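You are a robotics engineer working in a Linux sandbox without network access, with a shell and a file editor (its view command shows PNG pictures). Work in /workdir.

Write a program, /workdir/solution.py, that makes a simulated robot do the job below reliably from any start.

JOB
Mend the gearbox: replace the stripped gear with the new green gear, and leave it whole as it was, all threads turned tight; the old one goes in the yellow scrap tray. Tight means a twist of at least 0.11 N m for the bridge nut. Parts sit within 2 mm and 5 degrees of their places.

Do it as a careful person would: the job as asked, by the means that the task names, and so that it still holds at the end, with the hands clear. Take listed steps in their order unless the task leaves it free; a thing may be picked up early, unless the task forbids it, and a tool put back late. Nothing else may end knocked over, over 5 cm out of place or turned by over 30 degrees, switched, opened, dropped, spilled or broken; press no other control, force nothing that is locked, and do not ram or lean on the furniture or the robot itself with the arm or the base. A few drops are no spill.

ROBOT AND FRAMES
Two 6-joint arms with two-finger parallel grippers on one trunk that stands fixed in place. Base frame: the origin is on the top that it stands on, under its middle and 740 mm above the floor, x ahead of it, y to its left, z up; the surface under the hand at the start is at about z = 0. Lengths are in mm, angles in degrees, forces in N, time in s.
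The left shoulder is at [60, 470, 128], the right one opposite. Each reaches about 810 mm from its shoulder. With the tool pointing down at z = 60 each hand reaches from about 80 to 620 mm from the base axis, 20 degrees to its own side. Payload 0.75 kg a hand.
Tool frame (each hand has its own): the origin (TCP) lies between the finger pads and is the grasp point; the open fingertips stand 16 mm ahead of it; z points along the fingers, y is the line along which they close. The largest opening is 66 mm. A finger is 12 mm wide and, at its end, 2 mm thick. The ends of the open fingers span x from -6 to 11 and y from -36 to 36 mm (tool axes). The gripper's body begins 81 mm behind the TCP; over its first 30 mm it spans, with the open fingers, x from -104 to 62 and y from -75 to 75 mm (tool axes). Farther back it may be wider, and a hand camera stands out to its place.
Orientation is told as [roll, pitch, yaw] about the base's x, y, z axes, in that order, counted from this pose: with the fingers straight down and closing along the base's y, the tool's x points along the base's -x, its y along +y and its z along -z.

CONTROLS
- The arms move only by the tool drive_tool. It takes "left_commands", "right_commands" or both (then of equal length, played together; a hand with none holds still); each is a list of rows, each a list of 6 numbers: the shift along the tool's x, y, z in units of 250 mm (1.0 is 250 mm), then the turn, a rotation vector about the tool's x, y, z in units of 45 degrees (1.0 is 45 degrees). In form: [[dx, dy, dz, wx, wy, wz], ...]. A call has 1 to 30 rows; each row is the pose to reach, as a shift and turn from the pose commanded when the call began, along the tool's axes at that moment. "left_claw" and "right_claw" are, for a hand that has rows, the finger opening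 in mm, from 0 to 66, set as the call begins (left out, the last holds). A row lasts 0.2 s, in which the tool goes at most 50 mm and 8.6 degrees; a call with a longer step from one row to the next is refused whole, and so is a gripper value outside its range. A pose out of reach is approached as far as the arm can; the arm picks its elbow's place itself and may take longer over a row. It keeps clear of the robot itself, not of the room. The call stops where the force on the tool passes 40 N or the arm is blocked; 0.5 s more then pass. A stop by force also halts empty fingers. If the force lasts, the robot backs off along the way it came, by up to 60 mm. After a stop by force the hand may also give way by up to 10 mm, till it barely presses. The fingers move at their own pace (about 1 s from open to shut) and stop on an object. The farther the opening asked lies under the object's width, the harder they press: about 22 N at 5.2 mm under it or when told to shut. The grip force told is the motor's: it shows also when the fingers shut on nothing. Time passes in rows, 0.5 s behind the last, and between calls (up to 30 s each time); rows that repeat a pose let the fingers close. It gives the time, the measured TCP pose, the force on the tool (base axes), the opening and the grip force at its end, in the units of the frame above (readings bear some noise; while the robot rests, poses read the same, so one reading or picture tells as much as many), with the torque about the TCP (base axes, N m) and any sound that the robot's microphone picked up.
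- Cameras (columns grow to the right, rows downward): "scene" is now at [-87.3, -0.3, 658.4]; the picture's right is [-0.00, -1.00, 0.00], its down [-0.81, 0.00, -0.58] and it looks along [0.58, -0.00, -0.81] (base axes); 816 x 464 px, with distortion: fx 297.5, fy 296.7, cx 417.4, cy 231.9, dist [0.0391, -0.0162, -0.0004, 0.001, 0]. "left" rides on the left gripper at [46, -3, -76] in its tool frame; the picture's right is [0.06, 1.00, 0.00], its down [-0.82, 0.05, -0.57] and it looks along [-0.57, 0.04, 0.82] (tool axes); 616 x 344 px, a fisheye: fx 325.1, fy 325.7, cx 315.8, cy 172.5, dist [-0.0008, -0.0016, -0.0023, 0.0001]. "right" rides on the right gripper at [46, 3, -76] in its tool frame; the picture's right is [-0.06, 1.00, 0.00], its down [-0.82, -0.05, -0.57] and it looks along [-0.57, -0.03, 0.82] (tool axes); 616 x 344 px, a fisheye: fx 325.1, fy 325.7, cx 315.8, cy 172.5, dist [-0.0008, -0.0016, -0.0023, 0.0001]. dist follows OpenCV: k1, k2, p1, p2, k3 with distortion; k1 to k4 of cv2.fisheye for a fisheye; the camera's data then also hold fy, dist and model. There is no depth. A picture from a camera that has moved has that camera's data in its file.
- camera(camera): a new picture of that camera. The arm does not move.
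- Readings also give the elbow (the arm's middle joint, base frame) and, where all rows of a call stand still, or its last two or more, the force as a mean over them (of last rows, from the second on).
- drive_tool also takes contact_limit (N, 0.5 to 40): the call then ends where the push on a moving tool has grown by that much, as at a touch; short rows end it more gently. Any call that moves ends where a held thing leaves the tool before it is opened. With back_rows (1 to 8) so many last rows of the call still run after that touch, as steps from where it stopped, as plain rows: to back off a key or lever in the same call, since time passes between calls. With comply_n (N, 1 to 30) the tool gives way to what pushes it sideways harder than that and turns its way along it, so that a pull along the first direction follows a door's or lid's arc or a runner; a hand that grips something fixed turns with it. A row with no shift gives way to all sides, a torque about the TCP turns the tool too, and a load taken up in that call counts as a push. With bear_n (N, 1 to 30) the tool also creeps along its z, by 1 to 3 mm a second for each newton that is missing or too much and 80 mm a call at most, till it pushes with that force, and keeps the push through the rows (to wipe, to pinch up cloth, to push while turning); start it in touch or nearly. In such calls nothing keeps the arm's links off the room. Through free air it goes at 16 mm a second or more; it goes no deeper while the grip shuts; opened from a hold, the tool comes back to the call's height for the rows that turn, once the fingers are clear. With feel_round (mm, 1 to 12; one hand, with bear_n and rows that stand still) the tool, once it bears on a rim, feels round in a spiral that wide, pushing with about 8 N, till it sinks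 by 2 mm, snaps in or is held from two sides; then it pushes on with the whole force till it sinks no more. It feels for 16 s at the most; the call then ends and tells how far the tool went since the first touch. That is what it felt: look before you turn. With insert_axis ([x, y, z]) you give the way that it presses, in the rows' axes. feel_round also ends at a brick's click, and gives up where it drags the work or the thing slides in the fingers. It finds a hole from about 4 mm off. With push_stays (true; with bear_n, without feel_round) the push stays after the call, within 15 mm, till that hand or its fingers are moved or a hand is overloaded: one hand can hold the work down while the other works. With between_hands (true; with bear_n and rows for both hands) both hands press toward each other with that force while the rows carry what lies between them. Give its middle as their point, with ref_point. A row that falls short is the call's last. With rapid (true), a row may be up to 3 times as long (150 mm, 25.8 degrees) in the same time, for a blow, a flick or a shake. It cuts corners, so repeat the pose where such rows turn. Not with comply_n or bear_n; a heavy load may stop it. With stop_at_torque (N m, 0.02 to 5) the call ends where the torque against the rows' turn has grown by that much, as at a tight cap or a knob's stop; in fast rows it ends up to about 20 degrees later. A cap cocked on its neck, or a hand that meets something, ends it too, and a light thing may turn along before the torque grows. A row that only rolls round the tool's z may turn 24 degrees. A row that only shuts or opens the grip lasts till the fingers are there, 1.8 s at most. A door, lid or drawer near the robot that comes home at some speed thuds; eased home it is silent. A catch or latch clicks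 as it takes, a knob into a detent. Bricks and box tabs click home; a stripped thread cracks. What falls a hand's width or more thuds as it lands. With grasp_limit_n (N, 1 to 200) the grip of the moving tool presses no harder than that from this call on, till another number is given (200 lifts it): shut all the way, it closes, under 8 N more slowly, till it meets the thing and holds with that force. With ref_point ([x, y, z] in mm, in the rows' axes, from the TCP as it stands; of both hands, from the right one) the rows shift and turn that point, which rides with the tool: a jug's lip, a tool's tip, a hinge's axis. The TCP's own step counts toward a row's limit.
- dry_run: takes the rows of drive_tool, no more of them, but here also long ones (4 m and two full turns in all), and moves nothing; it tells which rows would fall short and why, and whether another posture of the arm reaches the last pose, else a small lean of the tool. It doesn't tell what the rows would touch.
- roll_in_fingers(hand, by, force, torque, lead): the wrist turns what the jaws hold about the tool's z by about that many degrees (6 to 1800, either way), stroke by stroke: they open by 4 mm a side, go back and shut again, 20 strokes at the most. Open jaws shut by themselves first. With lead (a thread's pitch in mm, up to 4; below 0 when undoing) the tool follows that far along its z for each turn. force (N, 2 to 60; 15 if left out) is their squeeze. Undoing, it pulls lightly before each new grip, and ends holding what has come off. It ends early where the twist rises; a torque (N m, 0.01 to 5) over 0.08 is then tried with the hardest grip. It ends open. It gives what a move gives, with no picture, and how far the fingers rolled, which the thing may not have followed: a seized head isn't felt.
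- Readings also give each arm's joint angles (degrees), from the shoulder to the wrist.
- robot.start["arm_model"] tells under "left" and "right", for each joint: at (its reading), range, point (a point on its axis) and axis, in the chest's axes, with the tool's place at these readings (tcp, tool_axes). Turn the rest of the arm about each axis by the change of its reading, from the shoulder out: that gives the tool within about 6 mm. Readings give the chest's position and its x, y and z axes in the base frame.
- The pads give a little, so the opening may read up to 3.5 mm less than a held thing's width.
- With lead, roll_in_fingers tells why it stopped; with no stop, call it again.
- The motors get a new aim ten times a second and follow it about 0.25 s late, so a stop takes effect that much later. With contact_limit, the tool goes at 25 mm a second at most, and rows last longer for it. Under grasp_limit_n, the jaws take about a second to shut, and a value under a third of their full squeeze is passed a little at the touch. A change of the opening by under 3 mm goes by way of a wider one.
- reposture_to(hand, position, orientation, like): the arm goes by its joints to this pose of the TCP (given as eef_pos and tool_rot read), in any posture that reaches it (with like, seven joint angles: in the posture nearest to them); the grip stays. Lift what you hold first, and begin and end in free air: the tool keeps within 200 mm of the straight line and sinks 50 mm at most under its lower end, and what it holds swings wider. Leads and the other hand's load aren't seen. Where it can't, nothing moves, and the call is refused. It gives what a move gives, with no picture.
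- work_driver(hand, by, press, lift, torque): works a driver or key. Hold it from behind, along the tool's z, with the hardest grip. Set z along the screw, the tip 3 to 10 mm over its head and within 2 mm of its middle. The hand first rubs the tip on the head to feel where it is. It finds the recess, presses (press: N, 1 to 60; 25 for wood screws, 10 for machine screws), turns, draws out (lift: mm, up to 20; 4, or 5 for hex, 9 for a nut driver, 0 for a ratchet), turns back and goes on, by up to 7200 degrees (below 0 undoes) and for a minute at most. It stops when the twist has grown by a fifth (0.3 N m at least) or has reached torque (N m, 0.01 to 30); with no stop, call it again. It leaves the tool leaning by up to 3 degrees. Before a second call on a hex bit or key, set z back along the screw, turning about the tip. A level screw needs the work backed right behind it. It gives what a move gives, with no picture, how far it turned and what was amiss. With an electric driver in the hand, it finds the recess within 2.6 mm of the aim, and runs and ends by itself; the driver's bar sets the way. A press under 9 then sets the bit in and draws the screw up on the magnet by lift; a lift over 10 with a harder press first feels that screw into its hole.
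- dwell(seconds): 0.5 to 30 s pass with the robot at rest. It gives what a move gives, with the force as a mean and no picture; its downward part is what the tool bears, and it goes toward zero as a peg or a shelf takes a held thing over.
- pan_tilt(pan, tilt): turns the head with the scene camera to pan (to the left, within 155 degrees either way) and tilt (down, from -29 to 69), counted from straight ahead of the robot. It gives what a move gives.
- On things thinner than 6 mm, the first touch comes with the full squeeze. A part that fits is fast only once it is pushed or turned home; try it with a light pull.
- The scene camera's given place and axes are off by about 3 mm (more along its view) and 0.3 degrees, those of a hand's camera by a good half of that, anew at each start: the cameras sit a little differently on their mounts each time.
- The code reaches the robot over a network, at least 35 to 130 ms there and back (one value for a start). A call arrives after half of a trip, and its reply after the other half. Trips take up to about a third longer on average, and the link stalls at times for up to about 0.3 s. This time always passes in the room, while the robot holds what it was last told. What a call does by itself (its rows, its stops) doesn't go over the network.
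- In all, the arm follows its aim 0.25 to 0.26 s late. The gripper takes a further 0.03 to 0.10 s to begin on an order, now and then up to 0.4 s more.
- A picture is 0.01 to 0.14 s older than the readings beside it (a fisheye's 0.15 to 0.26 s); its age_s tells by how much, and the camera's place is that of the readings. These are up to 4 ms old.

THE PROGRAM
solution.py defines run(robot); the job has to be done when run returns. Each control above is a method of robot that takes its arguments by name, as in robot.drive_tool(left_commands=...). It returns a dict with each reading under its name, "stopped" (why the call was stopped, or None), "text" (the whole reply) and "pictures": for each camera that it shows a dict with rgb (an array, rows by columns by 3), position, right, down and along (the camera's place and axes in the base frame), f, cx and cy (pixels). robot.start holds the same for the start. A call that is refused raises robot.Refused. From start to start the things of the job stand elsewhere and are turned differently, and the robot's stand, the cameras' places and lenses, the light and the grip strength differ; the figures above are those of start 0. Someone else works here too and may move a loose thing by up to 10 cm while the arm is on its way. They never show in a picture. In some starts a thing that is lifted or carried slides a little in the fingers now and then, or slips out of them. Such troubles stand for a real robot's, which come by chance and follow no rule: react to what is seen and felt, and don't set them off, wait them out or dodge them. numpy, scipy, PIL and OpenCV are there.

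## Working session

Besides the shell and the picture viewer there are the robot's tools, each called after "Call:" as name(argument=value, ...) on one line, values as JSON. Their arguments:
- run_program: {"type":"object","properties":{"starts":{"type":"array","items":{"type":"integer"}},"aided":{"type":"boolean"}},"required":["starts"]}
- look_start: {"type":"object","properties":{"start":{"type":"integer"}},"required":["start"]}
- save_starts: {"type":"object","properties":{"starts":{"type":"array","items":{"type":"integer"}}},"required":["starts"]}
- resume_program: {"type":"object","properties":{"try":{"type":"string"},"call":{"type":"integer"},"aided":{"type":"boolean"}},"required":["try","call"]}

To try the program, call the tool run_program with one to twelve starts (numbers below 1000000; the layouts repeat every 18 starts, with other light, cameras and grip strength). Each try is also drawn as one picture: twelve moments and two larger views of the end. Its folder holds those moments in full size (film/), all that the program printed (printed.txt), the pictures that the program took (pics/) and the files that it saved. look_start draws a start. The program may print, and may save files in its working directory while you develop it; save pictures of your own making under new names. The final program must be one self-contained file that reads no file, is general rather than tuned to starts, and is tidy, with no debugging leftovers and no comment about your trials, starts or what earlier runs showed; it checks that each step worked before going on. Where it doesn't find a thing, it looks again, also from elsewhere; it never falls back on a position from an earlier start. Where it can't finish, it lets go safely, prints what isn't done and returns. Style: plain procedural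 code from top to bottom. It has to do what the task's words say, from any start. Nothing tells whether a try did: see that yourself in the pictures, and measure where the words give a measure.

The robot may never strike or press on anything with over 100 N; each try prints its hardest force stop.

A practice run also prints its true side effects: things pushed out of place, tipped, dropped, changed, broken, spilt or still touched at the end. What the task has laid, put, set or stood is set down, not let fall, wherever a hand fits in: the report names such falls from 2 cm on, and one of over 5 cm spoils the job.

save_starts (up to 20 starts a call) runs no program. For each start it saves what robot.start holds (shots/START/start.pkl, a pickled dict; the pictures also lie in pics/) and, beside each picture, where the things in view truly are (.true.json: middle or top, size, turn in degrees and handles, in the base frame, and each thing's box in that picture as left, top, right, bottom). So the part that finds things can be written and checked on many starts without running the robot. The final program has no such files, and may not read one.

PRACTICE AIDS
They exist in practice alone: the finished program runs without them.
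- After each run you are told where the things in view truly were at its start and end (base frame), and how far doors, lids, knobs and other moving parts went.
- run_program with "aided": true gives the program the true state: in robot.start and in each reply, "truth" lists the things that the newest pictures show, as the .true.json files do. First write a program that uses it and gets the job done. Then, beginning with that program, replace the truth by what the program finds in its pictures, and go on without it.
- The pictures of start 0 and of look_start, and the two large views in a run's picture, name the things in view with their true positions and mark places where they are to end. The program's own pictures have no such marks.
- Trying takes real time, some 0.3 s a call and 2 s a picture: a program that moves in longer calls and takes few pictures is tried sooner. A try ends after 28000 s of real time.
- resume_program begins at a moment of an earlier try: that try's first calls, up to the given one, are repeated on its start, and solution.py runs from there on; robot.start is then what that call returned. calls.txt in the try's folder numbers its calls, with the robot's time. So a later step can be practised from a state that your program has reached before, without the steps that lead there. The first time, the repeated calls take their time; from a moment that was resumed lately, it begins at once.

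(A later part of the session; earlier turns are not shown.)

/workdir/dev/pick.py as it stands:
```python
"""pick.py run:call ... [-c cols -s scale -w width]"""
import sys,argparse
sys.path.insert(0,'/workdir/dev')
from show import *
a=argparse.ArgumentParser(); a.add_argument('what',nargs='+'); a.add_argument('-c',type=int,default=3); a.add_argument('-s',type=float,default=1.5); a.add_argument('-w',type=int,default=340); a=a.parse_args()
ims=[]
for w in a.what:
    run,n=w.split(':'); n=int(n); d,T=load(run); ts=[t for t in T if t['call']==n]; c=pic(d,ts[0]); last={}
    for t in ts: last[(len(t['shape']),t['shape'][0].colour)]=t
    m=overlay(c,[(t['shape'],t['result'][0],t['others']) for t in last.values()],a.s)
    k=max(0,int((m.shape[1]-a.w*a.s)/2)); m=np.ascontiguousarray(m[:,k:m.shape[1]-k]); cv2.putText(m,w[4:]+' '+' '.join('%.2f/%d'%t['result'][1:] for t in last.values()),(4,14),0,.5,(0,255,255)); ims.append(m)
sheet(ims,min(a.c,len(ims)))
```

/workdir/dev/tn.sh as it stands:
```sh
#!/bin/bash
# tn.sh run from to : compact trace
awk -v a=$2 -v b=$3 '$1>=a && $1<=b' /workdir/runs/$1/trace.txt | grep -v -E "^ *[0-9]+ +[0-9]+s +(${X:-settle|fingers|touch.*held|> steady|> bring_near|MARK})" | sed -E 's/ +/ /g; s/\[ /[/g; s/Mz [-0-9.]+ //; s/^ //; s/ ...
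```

Call:
run_program(starts=[26], aided=true)

```text
start 26: the program ran to its end; ended at 2035 s after 1418 calls; force stops 0; side effects: none; picture: runs/026_start26/film.png
truly, at the start (base frame, mm): blue gear middle [300.0, 37.0, 62.0], turned -90.0 degrees; green gear middle [162.0, -185.0, 30.0], turned -125.0 degrees; white gear middle [300.0, -32.0, 77.0], turned -90.0 degrees; bearing bridge middle [300.0, 10.0, 88.0], turned -90.0 degrees; bridge nut middle [300.0, 100.0, 91.0], turned -90.0 degrees; bridge nut middle [300.0, -80.0, 91.0], turned -90.0 degrees; output pulley middle [300.0, -32.0, 99.0], turned -90.0 degrees; stripped gear middle [300.0, 3.0, 66.0], turned -90.0 degrees; yellow scrap tray top [297.0, 191.0, 22.0], turned 78.0 degrees; gearbox frame middle [300.0, 10.0, 56.0], turned -90.0 degrees; motor pinion middle [300.0, 72.0, 59.0], turned to 0.0 degrees (shut 0.0, open 360.0); cream project board middle [315.0, 10.0, 16.0], turned -90.0 degrees; yellow scrap tray middle [297.0, 191.0, 29.0], turned 78.0 degrees; gearbox leaflet middle [585.0, 10.0, 133.0], turned -90.0 degrees
truly, at the end (base frame, mm): blue gear middle [299.0, 38.0, 62.0], turned -90.0 degrees; green gear middle [299.0, 4.0, 66.0], turned -75.0 degrees; white gear middle [299.0, -30.0, 77.0], turned -79.0 degrees; bearing bridge middle [299.0, 11.0, 88.0], turned -90.0 degrees; bridge nut middle [300.0, 101.0, 91.0], turned 39.0 degrees; bridge nut middle [299.0, -79.0, 91.0], turned 40.0 degrees; output pulley middle [299.0, -30.0, 99.0], turned -79.0 degrees; stripped gear middle [211.0, -9.0, 30.0], turned -89.0 degrees; yellow scrap tray top [297.0, 192.0, 22.0], turned 78.0 degrees; yellow scrap tray middle [297.0, 192.0, 29.0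], turned 78.0 degrees; motor pinion middle [300.0, 73.0, 59.0], turned to -0.0 degrees (shut 0.0, open 360.0); gearbox frame middle [299.0, 11.0, 56.0], turned -90.0 degrees; cream project board middle [315.0, 11.0, 16.0], turned -90.0 degrees
truly, parts that move: motor pinion turns from 0 (shut) to 360 (open) degrees: 0 at the start, 0 to 0 on the way, -0 at the end
Setback: the left nut was dropped on purpose
Setback: the bridge was dropped on purpose
Setback: the old gear was dropped on purpose
Setback: the new gear was dropped on purpose
Setback: the bridge slipped out of the fingers
Setback: the bridge does not go on
Setback: the right nut was dropped on purpose
Setback: the left nut was dropped on purpose
Setback: the left nut does not get tight
Setback: the left nut does not get tight
Setback: the left nut does not get tight
Setback: the left nut does not get tight
Not done: screw the left nut tight, put the old gear in the tray
time 2035 calls 1418
```

```bash
cd /workdir; X="settle|fingers|touch.*held|> steady|MARK|stroke|> come_over|sight.*True|spin|travel|inspect.*True" W=190 dev/tn.sh 026_start26 95 780
```

```text
105 take left left nut -> [-0.1 90.4 110.6] yaw 94.0 F[-0.4 0.2 0.2] w 17.6 held [0. 90. 90.][0. 0. 180.]
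106 DROP left nut [-0.5 90.9 111.9] yaw 93.9 F[1.1 -0.8 -2.3] w 17.6 held [-0.4 90.5 91.3][0. 0.2 179.9]
108 SETBACK the left nut was dropped on purpose
108 STEP 1 take_off left nut
108 > look_on_seat left left nut
113 TRUE   bearing bridge [-1, 1, 88] y-90 t0; bridge nut [-1, 90, 96] y76 t0; bridge nut [-1, -89, 91] y-90 t0;  stripped gear [-1, -7, 66] y-90 t0; 
113 locate left left nut 10.0 -> False 0.39/22 [-0.4 90.5 18. ][0. 0. 0.]
113 locate left left nut 10.0 -> True 0.39/22 0.91/52 [-0.7 91.1 91.8][0. 0. 180.]
113 > unscrew left left nut
133 take left left nut -> [0.8 90. 112.7] yaw 93.2 F[1.4 -1.5 0.5] w 18.9 held [0. 90. 90.][0. 0. -180.]
135 TRUE bridge nut [-2, 92, 100] y-37 t0
136 > set_down left
140 TRUE bridge nut [-104, 142, 55] y-37 t1
145 let_go left 31.9 -> [-108. 140.3 40.8] yaw 93.2 F[0.5 0.7 -0.9] w 31.9
147 TRUE bridge nut [-107, 139, 24] y-37 t0; bridge nut [-1, -89, 91] y-90 t0
147 locate left left nut 35.0 -> True 0.98/49 [-106.8 139.2 17.7][0.1 0.2 179.9]
148 STEP 2 take_off right nut
159 touch [3.2 86.8 72.6] yaw -89.4 F[0.1 1. 12.9] w 41.6
159 > unscrew right right nut
160 touch [-2.2 -90.9 96.3] yaw 90.9 F[-0.6 1. -2.9] w 42.1
259 take right right nut -> [1.1 -90.7 112.3] yaw -149.1 F[-0.6 -1.1 -0.3] w 18.9 held [0. -90. 90.][0. 0. 0.]
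261 TRUE   bearing bridge [-1, 0, 88] y-90 t0; bridge nut [0, -90, 102] y72 t0;  
262 > set_down right
266 TRUE bridge nut [-107, 139, 24] y-37 t0; bridge nut [-85, -139, 59] y73 t1
270 let_go right 31.9 -> [-86.2 -138.7 38.2] yaw -149.0 F[0.6 1.3 -1. ] w 31.9
272 TRUE bridge nut [-89, -139, 24] y73 t0
272 locate right right nut 35.0 -> True 0.79/45 [-87.6 -139.5 17.6][0.1 -0.1 0. ]
273 STEP 3 take_off bridge
273 > take_on_seat right bridge
278 TRUE bridge nut [-107, 139, 24] y-37 t0
284 take right bridge -> [-0.5 -12.8 94.1] yaw -89.9 F[-0.6 1.2 -0.9] w 25.4 held [0. 0. 81.][0. 0. 0.]
285 DROP bridge [-1.3 -13.6 108.4] yaw -89.8 F[1.1 0.1 -4. ] w 25.4 held [-0.9 -0.9 95.2][-0.5 0.2 0.1]
287 SETBACK the bridge was dropped on purpose
287 STEP 3 take_off bridge
287 > look_on_seat right bridge
291 TRUE bearing bridge [0, 0, 88] y-90 t0
291 locate right bridge 10.0 -> True 0.99/88 [0.2 0.6 81.6][-0.2 -0.1 0.2]
291 > take_on_seat right bridge
301 take right bridge -> [-0.4 -12. 94.8] yaw -89.9 F[1.1 1.1 -0.1] w 25.4 held [0. 0. 82.][0. 0. 0.]
303 TRUE  bearing bridge [-2, -3, 132] y-90 t0; 
303 > set_down right
307 TRUE  bearing bridge [89, -40, 73] y-90 t10; 
311 let_go right 38.4 -> [86.6 -51.9 52.4] yaw -89.5 F[-3. -2.4 -1.1] w 38.3
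313 TRUE  bearing bridge [88, -40, 44] y-89 t11; 
313 locate right bridge 35.0 -> True 0.79/107 [88.3 -41.6 39.2][-10.1 0.1 0.6]
314 STEP 4 take_off old gear
314 > take_on_seat right old gear
328 take right old gear -> [0.2 -10.9 74.6] yaw -90.0 F[-1.5 0. 0.5] w 49.7 held [0. -7.1 54. ][0. 0. 0.]
329 DROP old gear [-0.2 -11. 87.9] yaw -89.6 F[1.7 2.9 -3.9] w 49.7 held [-0.4 -7.2 67.3][0.1 -0.1 0.4]
331 SETBACK the old gear was dropped on purpose
331 STEP 4 take_off old gear
331 > look_on_seat right old gear
335 TRUE  stripped gear [0, -8, 66] y-90 t0; 
335 locate right old gear 10.0 -> True 0.76/145 [0.7 -6. 54.5][-0.1 0.2 0.4]
335 > take_on_seat right old gear
344 take right old gear -> [-0.2 -10.6 75.4] yaw -90.2 F[0.6 -0.4 -0.6] w 49.7 held [0. -7.1 55. ][0. 0. 0.]
346 TRUE stripped gear [0, -9, 107] y-90 t0
346 > set_down right
350 TRUE stripped gear [-87, -18, 63] y-90 t1
354 let_go right 62.7 -> [-86.8 -25.1 36.4] yaw -89.9 F[-1. -1.5 -1.5] w 62.6
356 TRUE stripped gear [-89, -19, 30] y-89 t0
356 locate right old gear 35.0 -> True 0.77/206 [-87.1 -19.2 17.7][0.3 -0.1 0.5]
357 STEP 5 fit_gear new gear
358 touch [2.4 85.8 95.8] yaw -89.2 F[0.1 0.4 -2.9] w 41.9
361 > pick right new gear
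365 locate right new gear 35.0 -> True 0.92/121 [-139.1 -193.7 17.8][-0.1 0. -5.6]
370 locate right new gear 15.0 -> True 0.89/112 [-138.5 -194.1 17.7][-0.2 -0.1 -6. ]
373 locate right new gear 8.0 -> True 0.81/93 [-137.7 -194.5 17.6][-0.3 -0.1 -6.3]
377 take right new gear -> [-137.5 -195.8 53.5] yaw -96.0 F[-1.5 -0.8 0.1] w 20.8 held [-137.7 -194.5 17.6][-0.3 -0.1 -6.3]
379 TRUE green gear [-137, -197, 54] y-126 t0
379 > set_down right
383 TRUE green gear [-89, 57, 60] y-120 t1
389 let_go right 33.8 -> [-88. 57.4 53.8] yaw -88.7 F[-1.1 -1.4 -1.3] w 33.8
391 TRUE green gear [-90, 61, 30] y-120 t0
391 locate right new gear 35.0 -> True 0.92/202 [-87.8 60.3 17.5][-0.1 -0.2 0.4]
391 > pick right new gear
394 locate right new gear 35.0 -> True 0.92/250 [-88. 59.6 15.7][-0.1 -0.2 0.4]
397 locate right new gear 15.0 -> True 0.83/232 [-86.8 59.8 15.4][-0.3 -0.3 0.1]
401 locate right new gear 8.0 -> True 0.70/186 [-86.9 60.7 16.7][-0.6 -0.2 0. ]
404 take right new gear -> [-86.8 57.4 37.4] yaw -89.7 F[1.7 2.9 -0.2] w 49.7 held [-86.9 60.7 16.7][-0.6 -0.2 0. ]
406 TRUE green gear [-89, 61, 54] y-120 t0
409 TRUE green gear [-88, 62, 57] y-120 t0
414 TRUE green gear [-88, 63, 58] y-120 t0
416 touch [3.9 86.1 72.9] yaw -89.5 F[0.3 0.5 11.9] w 41.9
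417 DROP new gear [-85.6 58.5 84.8] yaw -90.0 F[1.3 0.1 -2. ] w 49.7 held [-85.6 62.8 65. ][-0.9 -0.3 -0.3]
419 SETBACK the new gear was dropped on purpose
419 STEP 5 fit_gear new gear
419 > search right new gear
420 touch [3. 86.7 97.1] yaw -89.4 F[-0.8 -0.7 -3.6] w 41.9
428 TRUE green gear [-87, 63, 30] y-120 t0
428 locate right new gear 35.0 -> True 0.48/88 [-87.1 57.8 17.3][0. 0. 0.4]
428 > pick right new gear
432 locate right new gear 35.0 -> True 0.80/217 [-83.3 60.8 15.6][0. -0.1 -45.4]
437 locate right new gear 15.0 -> True 0.76/204 [-83.1 60.6 14.8][-0.2 -0.2 -45.6]
443 locate right new gear 8.0 -> True 0.58/154 [-82.9 60.5 14.7][-0.3 -0.3 -45.7]
446 take right new gear -> [-85.5 57.7 35.4] yaw -135.9 F[0.8 0.2 0.4] w 49.7 held [-82.9 60.5 14.7][-0.3 -0.3 -45.7]
448 TRUE green gear [-87, 59, 51] y-121 t1
451 TRUE green gear [-87, 60, 54] y-121 t1
457 TRUE green gear [-87, 61, 56] y-121 t1
460 touch [4. 86. 72.6] yaw -89.3 F[0.1 0.5 12.9] w 41.9
466 TRUE green gear [1, -5, 118] y-75 t1
468 TRUE green gear [0, -7, 102] y-75 t1
470 > feel_in right 84.5 9.0
472 lower right 75.5 0.0 0.0 0.0 -> 79.37 [-0.1 -10.2 99.5] yaw -89.9 F[0.9 1.8 3.2] w 49.7 held [-0.2 -6.9 79.4][0.4 -0.2 0. ]
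475 lower right 50.0 0.0 0.0 0.0 -> 54.16 [0.7 -10. 74.3] yaw -89.9 F[0.1 -0.1 6.7] w 49.7 held [0.5 -6.8 54.2][0.2 0. 0. ]
476 let_go right 66.0 -> [0.3 -10.4 73.4] yaw -89.9 F[1. 2.8 -0.1] w 65.6
478 TRUE green gear [0, -7, 66] y-74 t0
479 STEP 6 fit_bridge bridge
480 touch [1.2 88.5 95.1] yaw -89.4 F[-0.4 -0.3 -2.5] w 41.9
486 > pick left bridge
489 locate left bridge 35.0 -> True 0.81/155 [89.3 -44.2 38.4][-11.1 0.2 0.5]
494 locate left bridge 15.0 -> True 0.79/127 [89.7 -42.3 38.2][-11.5 0.3 0.6]
499 locate left bridge 8.0 -> True 0.79/113 [89.6 -42. 38.4][-11.6 0.2 0.6]
501 take left bridge -> [89.5 -21.8 48.9] yaw 90.8 F[0.7 -1.4 0.1] w 25.1 held [89.6 -42. 38.4][-11.6 0.2 0.6]
503 TRUE  bearing bridge [88, -38, 64] y-89 t10; 
503 > set_down left
507 TRUE  bearing bridge [88, -20, 75] y-90 t9; 
511 let_go left 35.0 -> [91.2 -4.6 52.3] yaw 90.1 F[-2.7 2.2 0.4] w 35.1
513 TRUE  bearing bridge [90, -23, 45] y-90 t11; 
513 locate left bridge 35.0 -> True 0.74/120 [91.9 -25.8 39.1][-11.6 -0.1 0.6]
516 > pick right bridge
519 locate right bridge 35.0 -> True 0.82/113 [89.7 -24.7 38.6][-10.1 -0.1 0.6]
521 locate right bridge 15.0 -> True 0.76/109 [90.3 -24.7 39.8][-10. 0. 0.4]
525 locate right bridge 8.0 -> True 0.75/95 [90.5 -24.9 39.2][-10.3 0. 0.2]
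528 take right bridge -> [90. -35. 55.1] yaw -89.8 F[-3.8 -3.4 0.3] w 25.4 held [90.5 -24.9 39.2][-10.3 0. 0.2]
530 SETBACK the bridge slipped out of the fingers
530 STEP 6 fit_bridge bridge
530 > search right bridge
534 TRUE  bearing bridge [87, -28, 45] y-89 t11; 
534 locate right bridge 35.0 -> True 0.91/196 [87.2 -28. 35.6][-10.2 0. 1.6]
534 > pick right bridge
537 locate right bridge 35.0 -> True 0.75/114 [87.1 -30.4 38.1][-10.4 0. 1. ]
542 locate right bridge 15.0 -> True 0.71/100 [87.1 -29.7 39.1][-10.3 0. 0.8]
547 locate right bridge 8.0 -> True 0.72/96 [87.4 -30.1 39.3][-10.3 -0.1 0.6]
551 take right bridge -> [87.5 -40.1 54.3] yaw -89.5 F[3. 2.4 0.8] w 25.4 held [87.4 -30.1 39.3][-10.3 -0.1 0.6]
553 TRUE  bearing bridge [86, -30, 64] y-89 t12; 
556 TRUE  bearing bridge [87, -29, 67] y-89 t11; 
563 TRUE  bearing bridge [87, -29, 68] y-89 t11; 
565 touch [2.8 87.5 72.7] yaw -89.3 F[-1.2 1.5 12.8] w 42.1
569 TRUE  bearing bridge [0, 0, 142] y-90 t1; 
571 TRUE  bearing bridge [1, -1, 131] y-90 t1; 
573 > feel_in right 110.0 9.0
575 lower right 101.0 0.0 0.0 0.0 -> 102.4 [0.1 -15.4 115. ] yaw -90.0 F[-0.1 2.2 1.6] w 25.4 held [0.1 -0.6 102.5][0.3 -0.3 0. ]
577 TRUE  bearing bridge [-1, -3, 106] y-90 t0; 
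581 > feel_in right 95.0 9.0
582 lower right 86.0 -0.0 0.0 0.0 -> 95.57 [1.5 -11. 107.5] yaw -90.1 F[-2.8 -9.8 13.6] w 25.4 held [1.6 -1.7 95.6][0. -0.2 -0.1]
586 lower right 86.0 -0.6 0.0 0.8 -> 95.98 [1. -11. 107.9] yaw -89.4 F[-2.3 -11. 13.9] w 25.4 held [1. -1.7 96. ][0.1 -0.3 0.6]
590 lower right 86.0 0.6 0.0 -0.8 -> 95.80 [1.5 -10.5 107.7] yaw -91.1 F[-2.4 -10.7 12.9] w 25.4 held [1.7 -1.2 95.8][0.2 0.1 -1. ]
594 lower right 86.0 -1.2 0.0 1.6 -> 97.49 [0.3 -10.4 109.4] yaw -88.7 F[-2.5 -10.4 14.4] w 25.4 held [0.1 -1.1 97.5][0.2 -0.2 1.3]
598 lower right 86.0 1.2 0.0 -1.6 -> 97.29 [2.2 -10.4 109.2] yaw -91.8 F[-2. -10.2 14.2] w 25.4 held [2.5 -1.1 97.3][0.1 -0.1 -1.8]
602 lower right 86.0 -1.7 0.0 2.4 -> 97.45 [-0.2 -10.3 109.4] yaw -87.5 F[-2.9 -13.6 15.4] w 25.4 held [-0.6 -1. 97.5][-0.1 0. 2.6]
606 lower right 86.0 1.7 0.0 -2.4 -> 97.00 [2.9 -10.4 108.9] yaw -92.7 F[-2.4 -10.2 13.6] w 25.4 held [3.4 -1.1 97. ][0.2 0. -2.6]
607 SETBACK the bridge does not go on
607 STEP 6 fit_bridge bridge
611 TRUE  green gear [0, -6, 66] y-75 t0;  bearing bridge [-3, 8, 146] y-90 t0; bridge nut [-107, 140, 24] y-37 t0; bridge nut [-88, -138, 24] y73 t0;  
616 TRUE  bearing bridge [0, -1, 131] y-90 t0; 
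620 > feel_in right 110.0 9.0
623 lower right 101.0 0.0 0.0 0.0 -> 103.8 [0.7 -12.5 117.4] yaw -90.3 F[0.9 1.5 2.6] w 25.4 held [0.4 0.7 103.8][0.3 0. -0.2]
628 TRUE  bearing bridge [0, 0, 106] y-90 t1; 
632 > feel_in right 95.0 9.0
634 lower right 86.0 -0.0 0.0 0.0 -> 88.26 [0.5 -13.1 102.4] yaw -90.0 F[-0.3 0.1 0.5] w 25.4 held [0.5 0.9 88.3][0.3 0. -0.2]
636 lower right 75.0 -0.0 0.0 0.0 -> 80.16 [1.2 -12.8 94.3] yaw -89.9 F[-0.6 -2.9 4.8] w 25.4 held [1.3 1.2 80.2][0.3 -0.3 -0.2]
637 let_go right 44.0 -> [0.8 -12.7 94.4] yaw -89.8 F[-1.6 -3.1 0.4] w 44.3
641 TRUE  bearing bridge [0, 0, 88] y-90 t0; 
641 pulley_rise right -> -1.5 0.67/24 0.69/25 0.67/24
642 STEP 7 screw_on right nut
642 > pick right right nut
647 locate right right nut 35.0 -> True 0.88/50 [-88. -139.7 18.1][0.1 -0.2 -0.1]
649 locate right right nut 15.0 -> True 0.95/52 [-87.7 -140.4 18.2][0.1 -0.2 0.3]
652 locate right right nut 8.0 -> True 0.95/55 [-87.1 -140.2 18.7][0.1 -0.3 0.3]
653 take right right nut -> [-86.9 -138.3 39.2] yaw 90.4 F[1.2 1.2 -0.4] w 17.6 held [-87.1 -140.2 18.7][0.1 -0.3 0.3]
654 DROP right nut [-88.2 -138.9 55.8] yaw 90.6 F[-0.5 -0.6 -3.2] w 17.6 held [-88.5 -140.9 35.3][-0.2 -0.1 0.5]
656 SETBACK the right nut was dropped on purpose
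656 STEP 7 screw_on right nut
656 > search right right nut
657 touch [1.3 90. 94.8] yaw -89.0 F[0.2 0. -2.3] w 42.1
664 TRUE bridge nut [-89, -138, 24] y72 t0
664 locate right right nut 35.0 -> True 0.92/54 [-91.9 -138.7 17.6][0. 0. 0.1]
664 > pick right right nut
667 TRUE bridge nut [-107, 140, 24] y-37 t0
667 locate right right nut 35.0 -> True 0.78/39 [-89.2 -139.8 17.8][0. 0. 0.2]
671 locate right right nut 15.0 -> True 1.00/55 [-88.6 -139.9 19. ][0. 0. 0.5]
677 locate right right nut 8.0 -> True 0.96/55 [-88.4 -140.5 18.2][0. -0.1 0.1]
678 take right right nut -> [-87.8 -139.7 38.8] yaw 90.5 F[0.9 4. 1.2] w 17.6 held [-88.4 -140.5 18.2][0. -0.1 0.1]
680 TRUE bridge nut [-89, -139, 48] y71 t0
683 TRUE bridge nut [-89, -138, 50] y71 t0
692 TRUE bridge nut [-107, 140, 24] y-37 t0; bridge nut [-88, -138, 51] y71 t1
695 touch [3.6 86.4 72.4] yaw -89.3 F[-1.2 1.5 12.7] w 42.1
699 TRUE bridge nut [-2, -90, 116] y70 t0
702 TRUE bridge nut [-107, 140, 24] y-37 t0; bridge nut [-1, -90, 105] y70 t1
706 > feel_in right 95.3 6.0
707 lower right 89.3 0.0 0.0 0.0 -> 94.33 [0.2 -89.7 113.4] yaw 90.4 F[-0.1 -1.9 5. ] w 17.6 held [0.4 -89.4 94.3][0.2 -0.1 -0.2]
709 lower right 89.3 0.0 1.7 0.0 -> 95.44 [1.2 -87.3 114.5] yaw 90.4 F[1.6 2. 10.2] w 17.6 held [1.3 -86.8 95.4][0.6 -0.1 -0.2]
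713 lower right 89.3 1.2 -1.4 0.0 -> 90.73 [1. -90.5 109.8] yaw 90.6 F[-0.3 -0.9 5.4] w 17.6 held [1. -90.1 90.7][0.3 0.3 0. ]
714 lower right 86.0 -> 90.53 [0.9 -90.5 109.6] yaw 90.4 F[0. -1.5 10.6] w 17.6 held [1. -90.2 90.5][0.2 0.1 -0.2]
715 let_go right 26.5 -> [0.2 -90.8 107.6] yaw 90.4 F[0.8 1. -1.1] w 26.5
718 TRUE bridge nut [0, -89, 96] y70 t0
```

```bash
cd /workdir; X="zzz" W=190 dev/tn.sh 026_start26 526 531;  X="zzz" W=190 dev/tn.sh 026_start26 551 584 | grep -v "left"; echo; X="settle|fingers|touch.*held|> steady|MARK|> come_over|spin|travel|inspect.*True" W=190 dev/tn.sh 026_start26 800 1080 | grep -v locate.*True | cut -c1-150
```

```text
527 settle right 1.2 3.0 -> [91.6 -34.4 54.6] yaw -89.8 F[5.6 6.2 0.2] w 43.5
528 fingers right 0.0 -> [90. -35. 55.1] yaw -89.8 F[-3.8 -3.4 0.3] w 25.4
528 take right bridge -> [90. -35. 55.1] yaw -89.8 F[-3.8 -3.4 0.3] w 25.4 held [90.5 -24.9 39.2][-10.3 0. 0.2]
530 SETBACK the bridge slipped out of the fingers
530 STEP 6 fit_bridge bridge
530 > search right bridge
551 fingers right 0.0 -> [87.5 -40.1 54.3] yaw -89.5 F[3. 2.4 0.8] w 25.4
551 take right bridge -> [87.5 -40.1 54.3] yaw -89.5 F[3. 2.4 0.8] w 25.4 held [87.4 -30.1 39.3][-10.3 -0.1 0.6]
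553 TRUE  bearing bridge [86, -30, 64] y-89 t12; 
553 inspect right -> True 0.88/99 off [0.2 -1.9 -0.4 0.3 -0. -0.1]
556 TRUE  bearing bridge [87, -29, 67] y-89 t11; 
563 TRUE  bearing bridge [87, -29, 68] y-89 t11; 
565 touch [2.8 87.5 72.7] yaw -89.3 F[-1.2 1.5 12.8] w 42.1
568 travel right -> [0. -12.8 147.9] yaw -90.0 F[-0.2 0.9 0.4] w 25.4 held [-0.1 1.5 135. ][0.2 -0.1 0. ]
569 TRUE  bearing bridge [0, 0, 142] y-90 t1; 
569 inspect right -> True 0.74/68 off [0. -2.4 -0.7 0.1 -0. -0.1]
570 settle right 1.2 -> [0.6 -14. 137.7] yaw -90.0 F[0.2 0.8 1.2] w 25.4 held [0.6 0.7 125. ][0. -0.2 0. ]
571 TRUE  bearing bridge [1, -1, 131] y-90 t1; 
571 inspect right -> True 0.72/64 off [0. -2.4 -0.9 0. -0. -0.1]
573 settle right -> [-0.3 -14.4 136.1] yaw -90.2 F[3.4 5.4 -0.6] w 25.4 held [-0.3 0.3 123.5][0. 0. -0.1]
573 > feel_in right 110.0 9.0
574 touch [0. -15. 124.8] yaw -90.0 F[-0.1 0.8 1.6] w 25.4 held [0. -0.3 112.2][0. -0.2 0. ]
575 touch [0.1 -15.4 115. ] yaw -90.0 F[-0.1 2.2 1.6] w 25.4 held [0.1 -0.6 102.5][0.3 -0.3 0. ]
575 lower right 101.0 0.0 0.0 0.0 -> 102.4 [0.1 -15.4 115. ] yaw -90.0 F[-0.1 2.2 1.6] w 25.4 held [0.1 -0.6 102.5][0.3 -0.3 0. ]
576 settle right 1.2 -> [-0.3 -15. 112.6] yaw -90.1 F[-1.7 -2.2 0.2] w 25.4 held [-0.4 -0.3 100. ][0. 0. 0.]
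577 TRUE  bearing bridge [-1, -3, 106] y-90 t0; 
577 inspect right -> True 0.65/49 off [-0. 3. -1.5 -0.1 -0. -0.1]
581 settle right -> [0.8 -11.1 109.7] yaw -90.1 F[-0.6 -5.1 -2.6] w 25.4 held [0.8 -1.9 97.7][-0.4 0.1 0. ]
581 > feel_in right 95.0 9.0
582 touch [1.5 -11. 107.5] yaw -90.1 F[-2.8 -9.8 13.6] w 25.4 held [1.6 -1.7 95.6][0. -0.2 -0.1]
582 lower right 86.0 -0.0 0.0 0.0 -> 95.57 [1.5 -11. 107.5] yaw -90.1 F[-2.8 -9.8 13.6] w 25.4 held [1.6 -1.7 95.6][0. -0.2 -0.1]
583 touch [1.1 -10.9 108.3] yaw -89.5 F[-2.3 -7.5 -1. ] w 25.4 held [1. -1.6 96.4][-0.1 0. 0.6]

800 touch [4.9 80.9 113.3] yaw -90.0 F[-1.4 -1. -2.7] w 42.1
804 TRUE  green gear [0, -7, 66] y-76 t0; bridge nut [-107, 140, 24] y-37 t0; bridge nut [-1, -90, 91] y39 t0; 
819 take left left nut -> [-107.8 144.4 40. ] yaw -91.0 F[-0.9 0. 1.3] w 17.6 held [-106.4 140.1 20.6][0.1 0.4 179.2]
821 TRUE bridge nut [-111, 140, 48] y-21 t1
821 > set_down left
825 TRUE bridge nut [-91, 46, 57] y-20 t1
831 let_go left 27.0 -> [-87. 47.6 40.3] yaw -89.3 F[0.7 -1.1 -0.5] w 27.5
833 TRUE bridge nut [-88, 40, 24] y-20 t0; bridge nut [-1, -90, 91] y39 t0
833 > pick left left nut
849 take left left nut -> [-88.6 41.2 37.2] yaw -90.4 F[0.3 1.4 -0.6] w 17.6 held [-89. 39.7 17.6][-0.1 0.3 179.6]
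851 TRUE bridge nut [-90, 45, 46] y-20 t1
854 TRUE bridge nut [-90, 43, 48] y-20 t0
854 sight right -> True 0.80/194 err [0.2 4. -2.8 -1.2 -4.4 3.2]
859 TRUE bridge nut [-90, 43, 49] y-20 t0; bridge nut [-1, -90, 91] y39 t0
859 sight right -> True 0.74/109 err [-2.4 3.2 -3.6 -1.3 -4.3 3.7]
862 touch [3.2 -86.8 72.4] yaw 90.7 F[0.2 -0.6 10.8] w 41.6
863 DROP left nut [-93.6 51. 109.6] yaw -90.0 F[-0.3 -0.1 -2.1] w 17.6 held [-93.3 48.5 89.7][0.2 -0.8 -179.7]
865 SETBACK the left nut was dropped on purpose
865 STEP 8 screw_on left nut
865 > search left left nut
866 touch [0.1 -88.9 97.9] yaw 90.7 F[-0.8 -1.1 -3.1] w 41.6
873 TRUE bridge nut [-91, 67, 24] y11 t180
873 > pick left left nut
876 TRUE bridge nut [-115, 120, 24] y10 t180
881 TRUE bridge nut [-1, -90, 91] y39 t0
881 locate left left nut 15.0 -> False 0.00/0 [-95.7 76.1 16.9][0. -0.1 -179.1]
885 locate left left nut 35.0 -> False 0.00/0 [-95.7 76.1 16.9][0. -0.1 -179.1]
885 > search left left nut
889 locate left left nut 35.0 -> False 0.00/0 [-95.7 76.1 16.9][0. -0.1 -179.1]
904 take left left nut -> [-114.8 120.1 36.5] yaw -90.2 F[0.4 0.9 -0.4] w 17.8 held [-115.9 120.5 15. ][-0.1 0.2 179.9]
906 TRUE bridge nut [-117, 122, 47] y21 t180
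909 TRUE bridge nut [-117, 120, 49] y21 t180
909 sight right -> True 0.90/227 err [-0.5 3.8 -3.1 -1.3 -4.2 3.4]
914 TRUE bridge nut [-116, 120, 50] y21 t180; bridge nut [-1, -90, 91] y39 t0
914 sight right -> True 0.77/116 err [-2.4 3.2 -3.6 -1.4 -4. 3.7]
916 touch [3.9 -87.5 72. ] yaw 90.1 F[-0.9 0.9 10.8] w 41.6
920 TRUE bridge nut [-3, 95, 123] y21 t180; bridge nut [0, -90, 91] y39 t0
920 sight left -> True 0.66/91 0.69/96 err [5.9 3.9 3. 0.1 2. 1.8]
925 TRUE bridge nut [-2, 91, 110] y21 t179
925 sight left -> True 0.57/70 err [6. 4.2 3.2 0.1 2. 2. ]
929 > feel_in left 95.3 6.0
930 lower left 89.3 0.0 0.0 0.0 -> 93.71 [1. 89.9 113.4] yaw -90.0 F[-1.1 -0.6 7.8] w 17.6 held [1. 88.4 93.7][-0.4 0.7 180. ]
931 lower left 87.7 0.0 0.0 0.0 -> 93.71 [1. 89.8 113.4] yaw -90.0 F[-2.4 3.5 8.9] w 17.6 held [1. 88.3 93.7][-0.4 0.7 180. ]
933 lower left 89.3 0.0 1.7 0.0 -> 91.81 [1.4 91.7 111.5] yaw -89.8 F[0.3 -1. 2. ] w 17.6 held [1.4 90.3 91.8][0.3 -0.2 -179.8]
934 lower left 86.0 -> 86.80 [1.3 91. 106.5] yaw -90.0 F[0. 2.5 2.2] w 17.6 held [1.2 89.7 86.8][-0.1 -0.1 180. ]
935 let_go left 26.5 -> [0.7 91. 106.6] yaw -90.0 F[-0.1 0.3 -1.7] w 26.5
938 TRUE bridge nut [1, 90, 91] y21 t180
938 sight left -> True 0.42/80 0.54/128 0.54/128 0.46/109 0.50/117 0.32/69 0.36/63 err [5.6 3.7 3.2 0.4 1.7 2.1]
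946 stroke left left nut -1.0 20.0 -> [-0.5 89.7 111.7] yaw 153.2 F[0.2 -0.5 0.5] w 17.3
957 stroke left left nut -1.0 20.0 -> [-1.3 89.7 109.9] yaw 153.1 F[0.1 -0.4 -0.1] w 18.6
966 stroke left left nut -1.0 20.0 -> [-0.2 89.3 109.7] yaw 153.4 F[-1.8 1.3 0.1] w 17.3
974 stroke left left nut -1.0 20.0 -> [-0.7 89.5 108.6] yaw 153.0 F[-0.3 -1.9 1.8] w 18.6
984 stroke left left nut -1.0 20.0 -> [0.2 89.1 108.6] yaw 153.1 F[0.6 -1.8 3.9] w 18.4
995 stroke left left nut -1.0 20.0 -> [-1.4 89.8 105.3] yaw 153.5 F[0. -0.4 0.3] w 17.6
1002 stroke left left nut -1.0 10.5 -> [0.2 89.8 106.5] yaw 152.7 F[1. -1.6 -0.7] w 18.6
1011 stroke left left nut -1.0 10.5 -> [-0.6 89.7 106.7] yaw 153.0 F[0.4 -1.2 -0.1] w 18.6
1019 stroke left left nut -1.0 10.5 -> [0.4 89.8 109.2] yaw 152.9 F[-0.2 -1. 0. ] w 17.6
1030 stroke left left nut -1.0 10.5 -> [0. 89.6 107.3] yaw 152.8 F[-0.1 0.4 0.3] w 18.6
1039 stroke left left nut -1.0 10.5 -> [-0.5 89.7 106.6] yaw 152.4 F[0.6 -1.4 0.9] w 18.6
1051 stroke left left nut -1.0 10.5 -> [0. 89.8 107.1] yaw 153.0 F[0.3 -0.3 0.1] w 17.6
1052 SETBACK the left nut does not get tight
1052 STEP 8 screw_on left nut
1056 TRUE  green gear [-1, -6, 66] y-75 t0; bearing bridge [0, 1, 88] y-90 t0; bridge nut [0, 91, 91] y40 t180; bridge nut [0, -89, 91] y39 t0; 
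1056 sight left -> True 0.67/166 err [6.2 2.2 3.2 0.4 1.7 1.5]
1058 sight left -> True 0.61/131 err [6.1 1.8 2.7 0.5 1.7 1.5]
1067 stroke left left nut -1.0 10.5 -> [-1.3 88.3 106.4] yaw 152.8 F[0.3 -1.5 0.9] w 18.6
1076 stroke left left nut -1.0 10.5 -> [-1.2 88.9 106.5] yaw 152.3 F[-0.4 1.3 -0.5] w 18.6
```

```bash
cd /workdir; python3 dev/pick.py 026_start26:553 026_start26:571 026_start26:577 026_start26:628 -c 2 -s 2 -w 400; grep -E "inspect right" runs/026_start26/trace.txt | awk '$1>500 && $1<640'
```

```text
 553  735s   inspect right -> True 0.88/99 off [ 0.2 -1.9 -0.4  0.3 -0.  -0.1]
 569  755s  inspect right -> True 0.74/68 off [ 0.  -2.4 -0.7  0.1 -0.  -0.1]
 571  756s  inspect right -> True 0.72/64 off [ 0.  -2.4 -0.9  0.  -0.  -0.1]
 577  763s  inspect right -> True 0.65/49 off [-0.   3.  -1.5 -0.1 -0.  -0.1]
 611  805s  inspect right -> True 0.80/72 off [ 0.3 -0.6 -0.1  1.1  0.   0. ]
 616  809s  inspect right -> True 0.80/70 off [ 0.3 -0.4  0.6  1.8  0.1 -0. ]
 628  823s  inspect right -> True 0.75/52 off [-0.  -1.2  1.3  2.3  0.   0.2]
```

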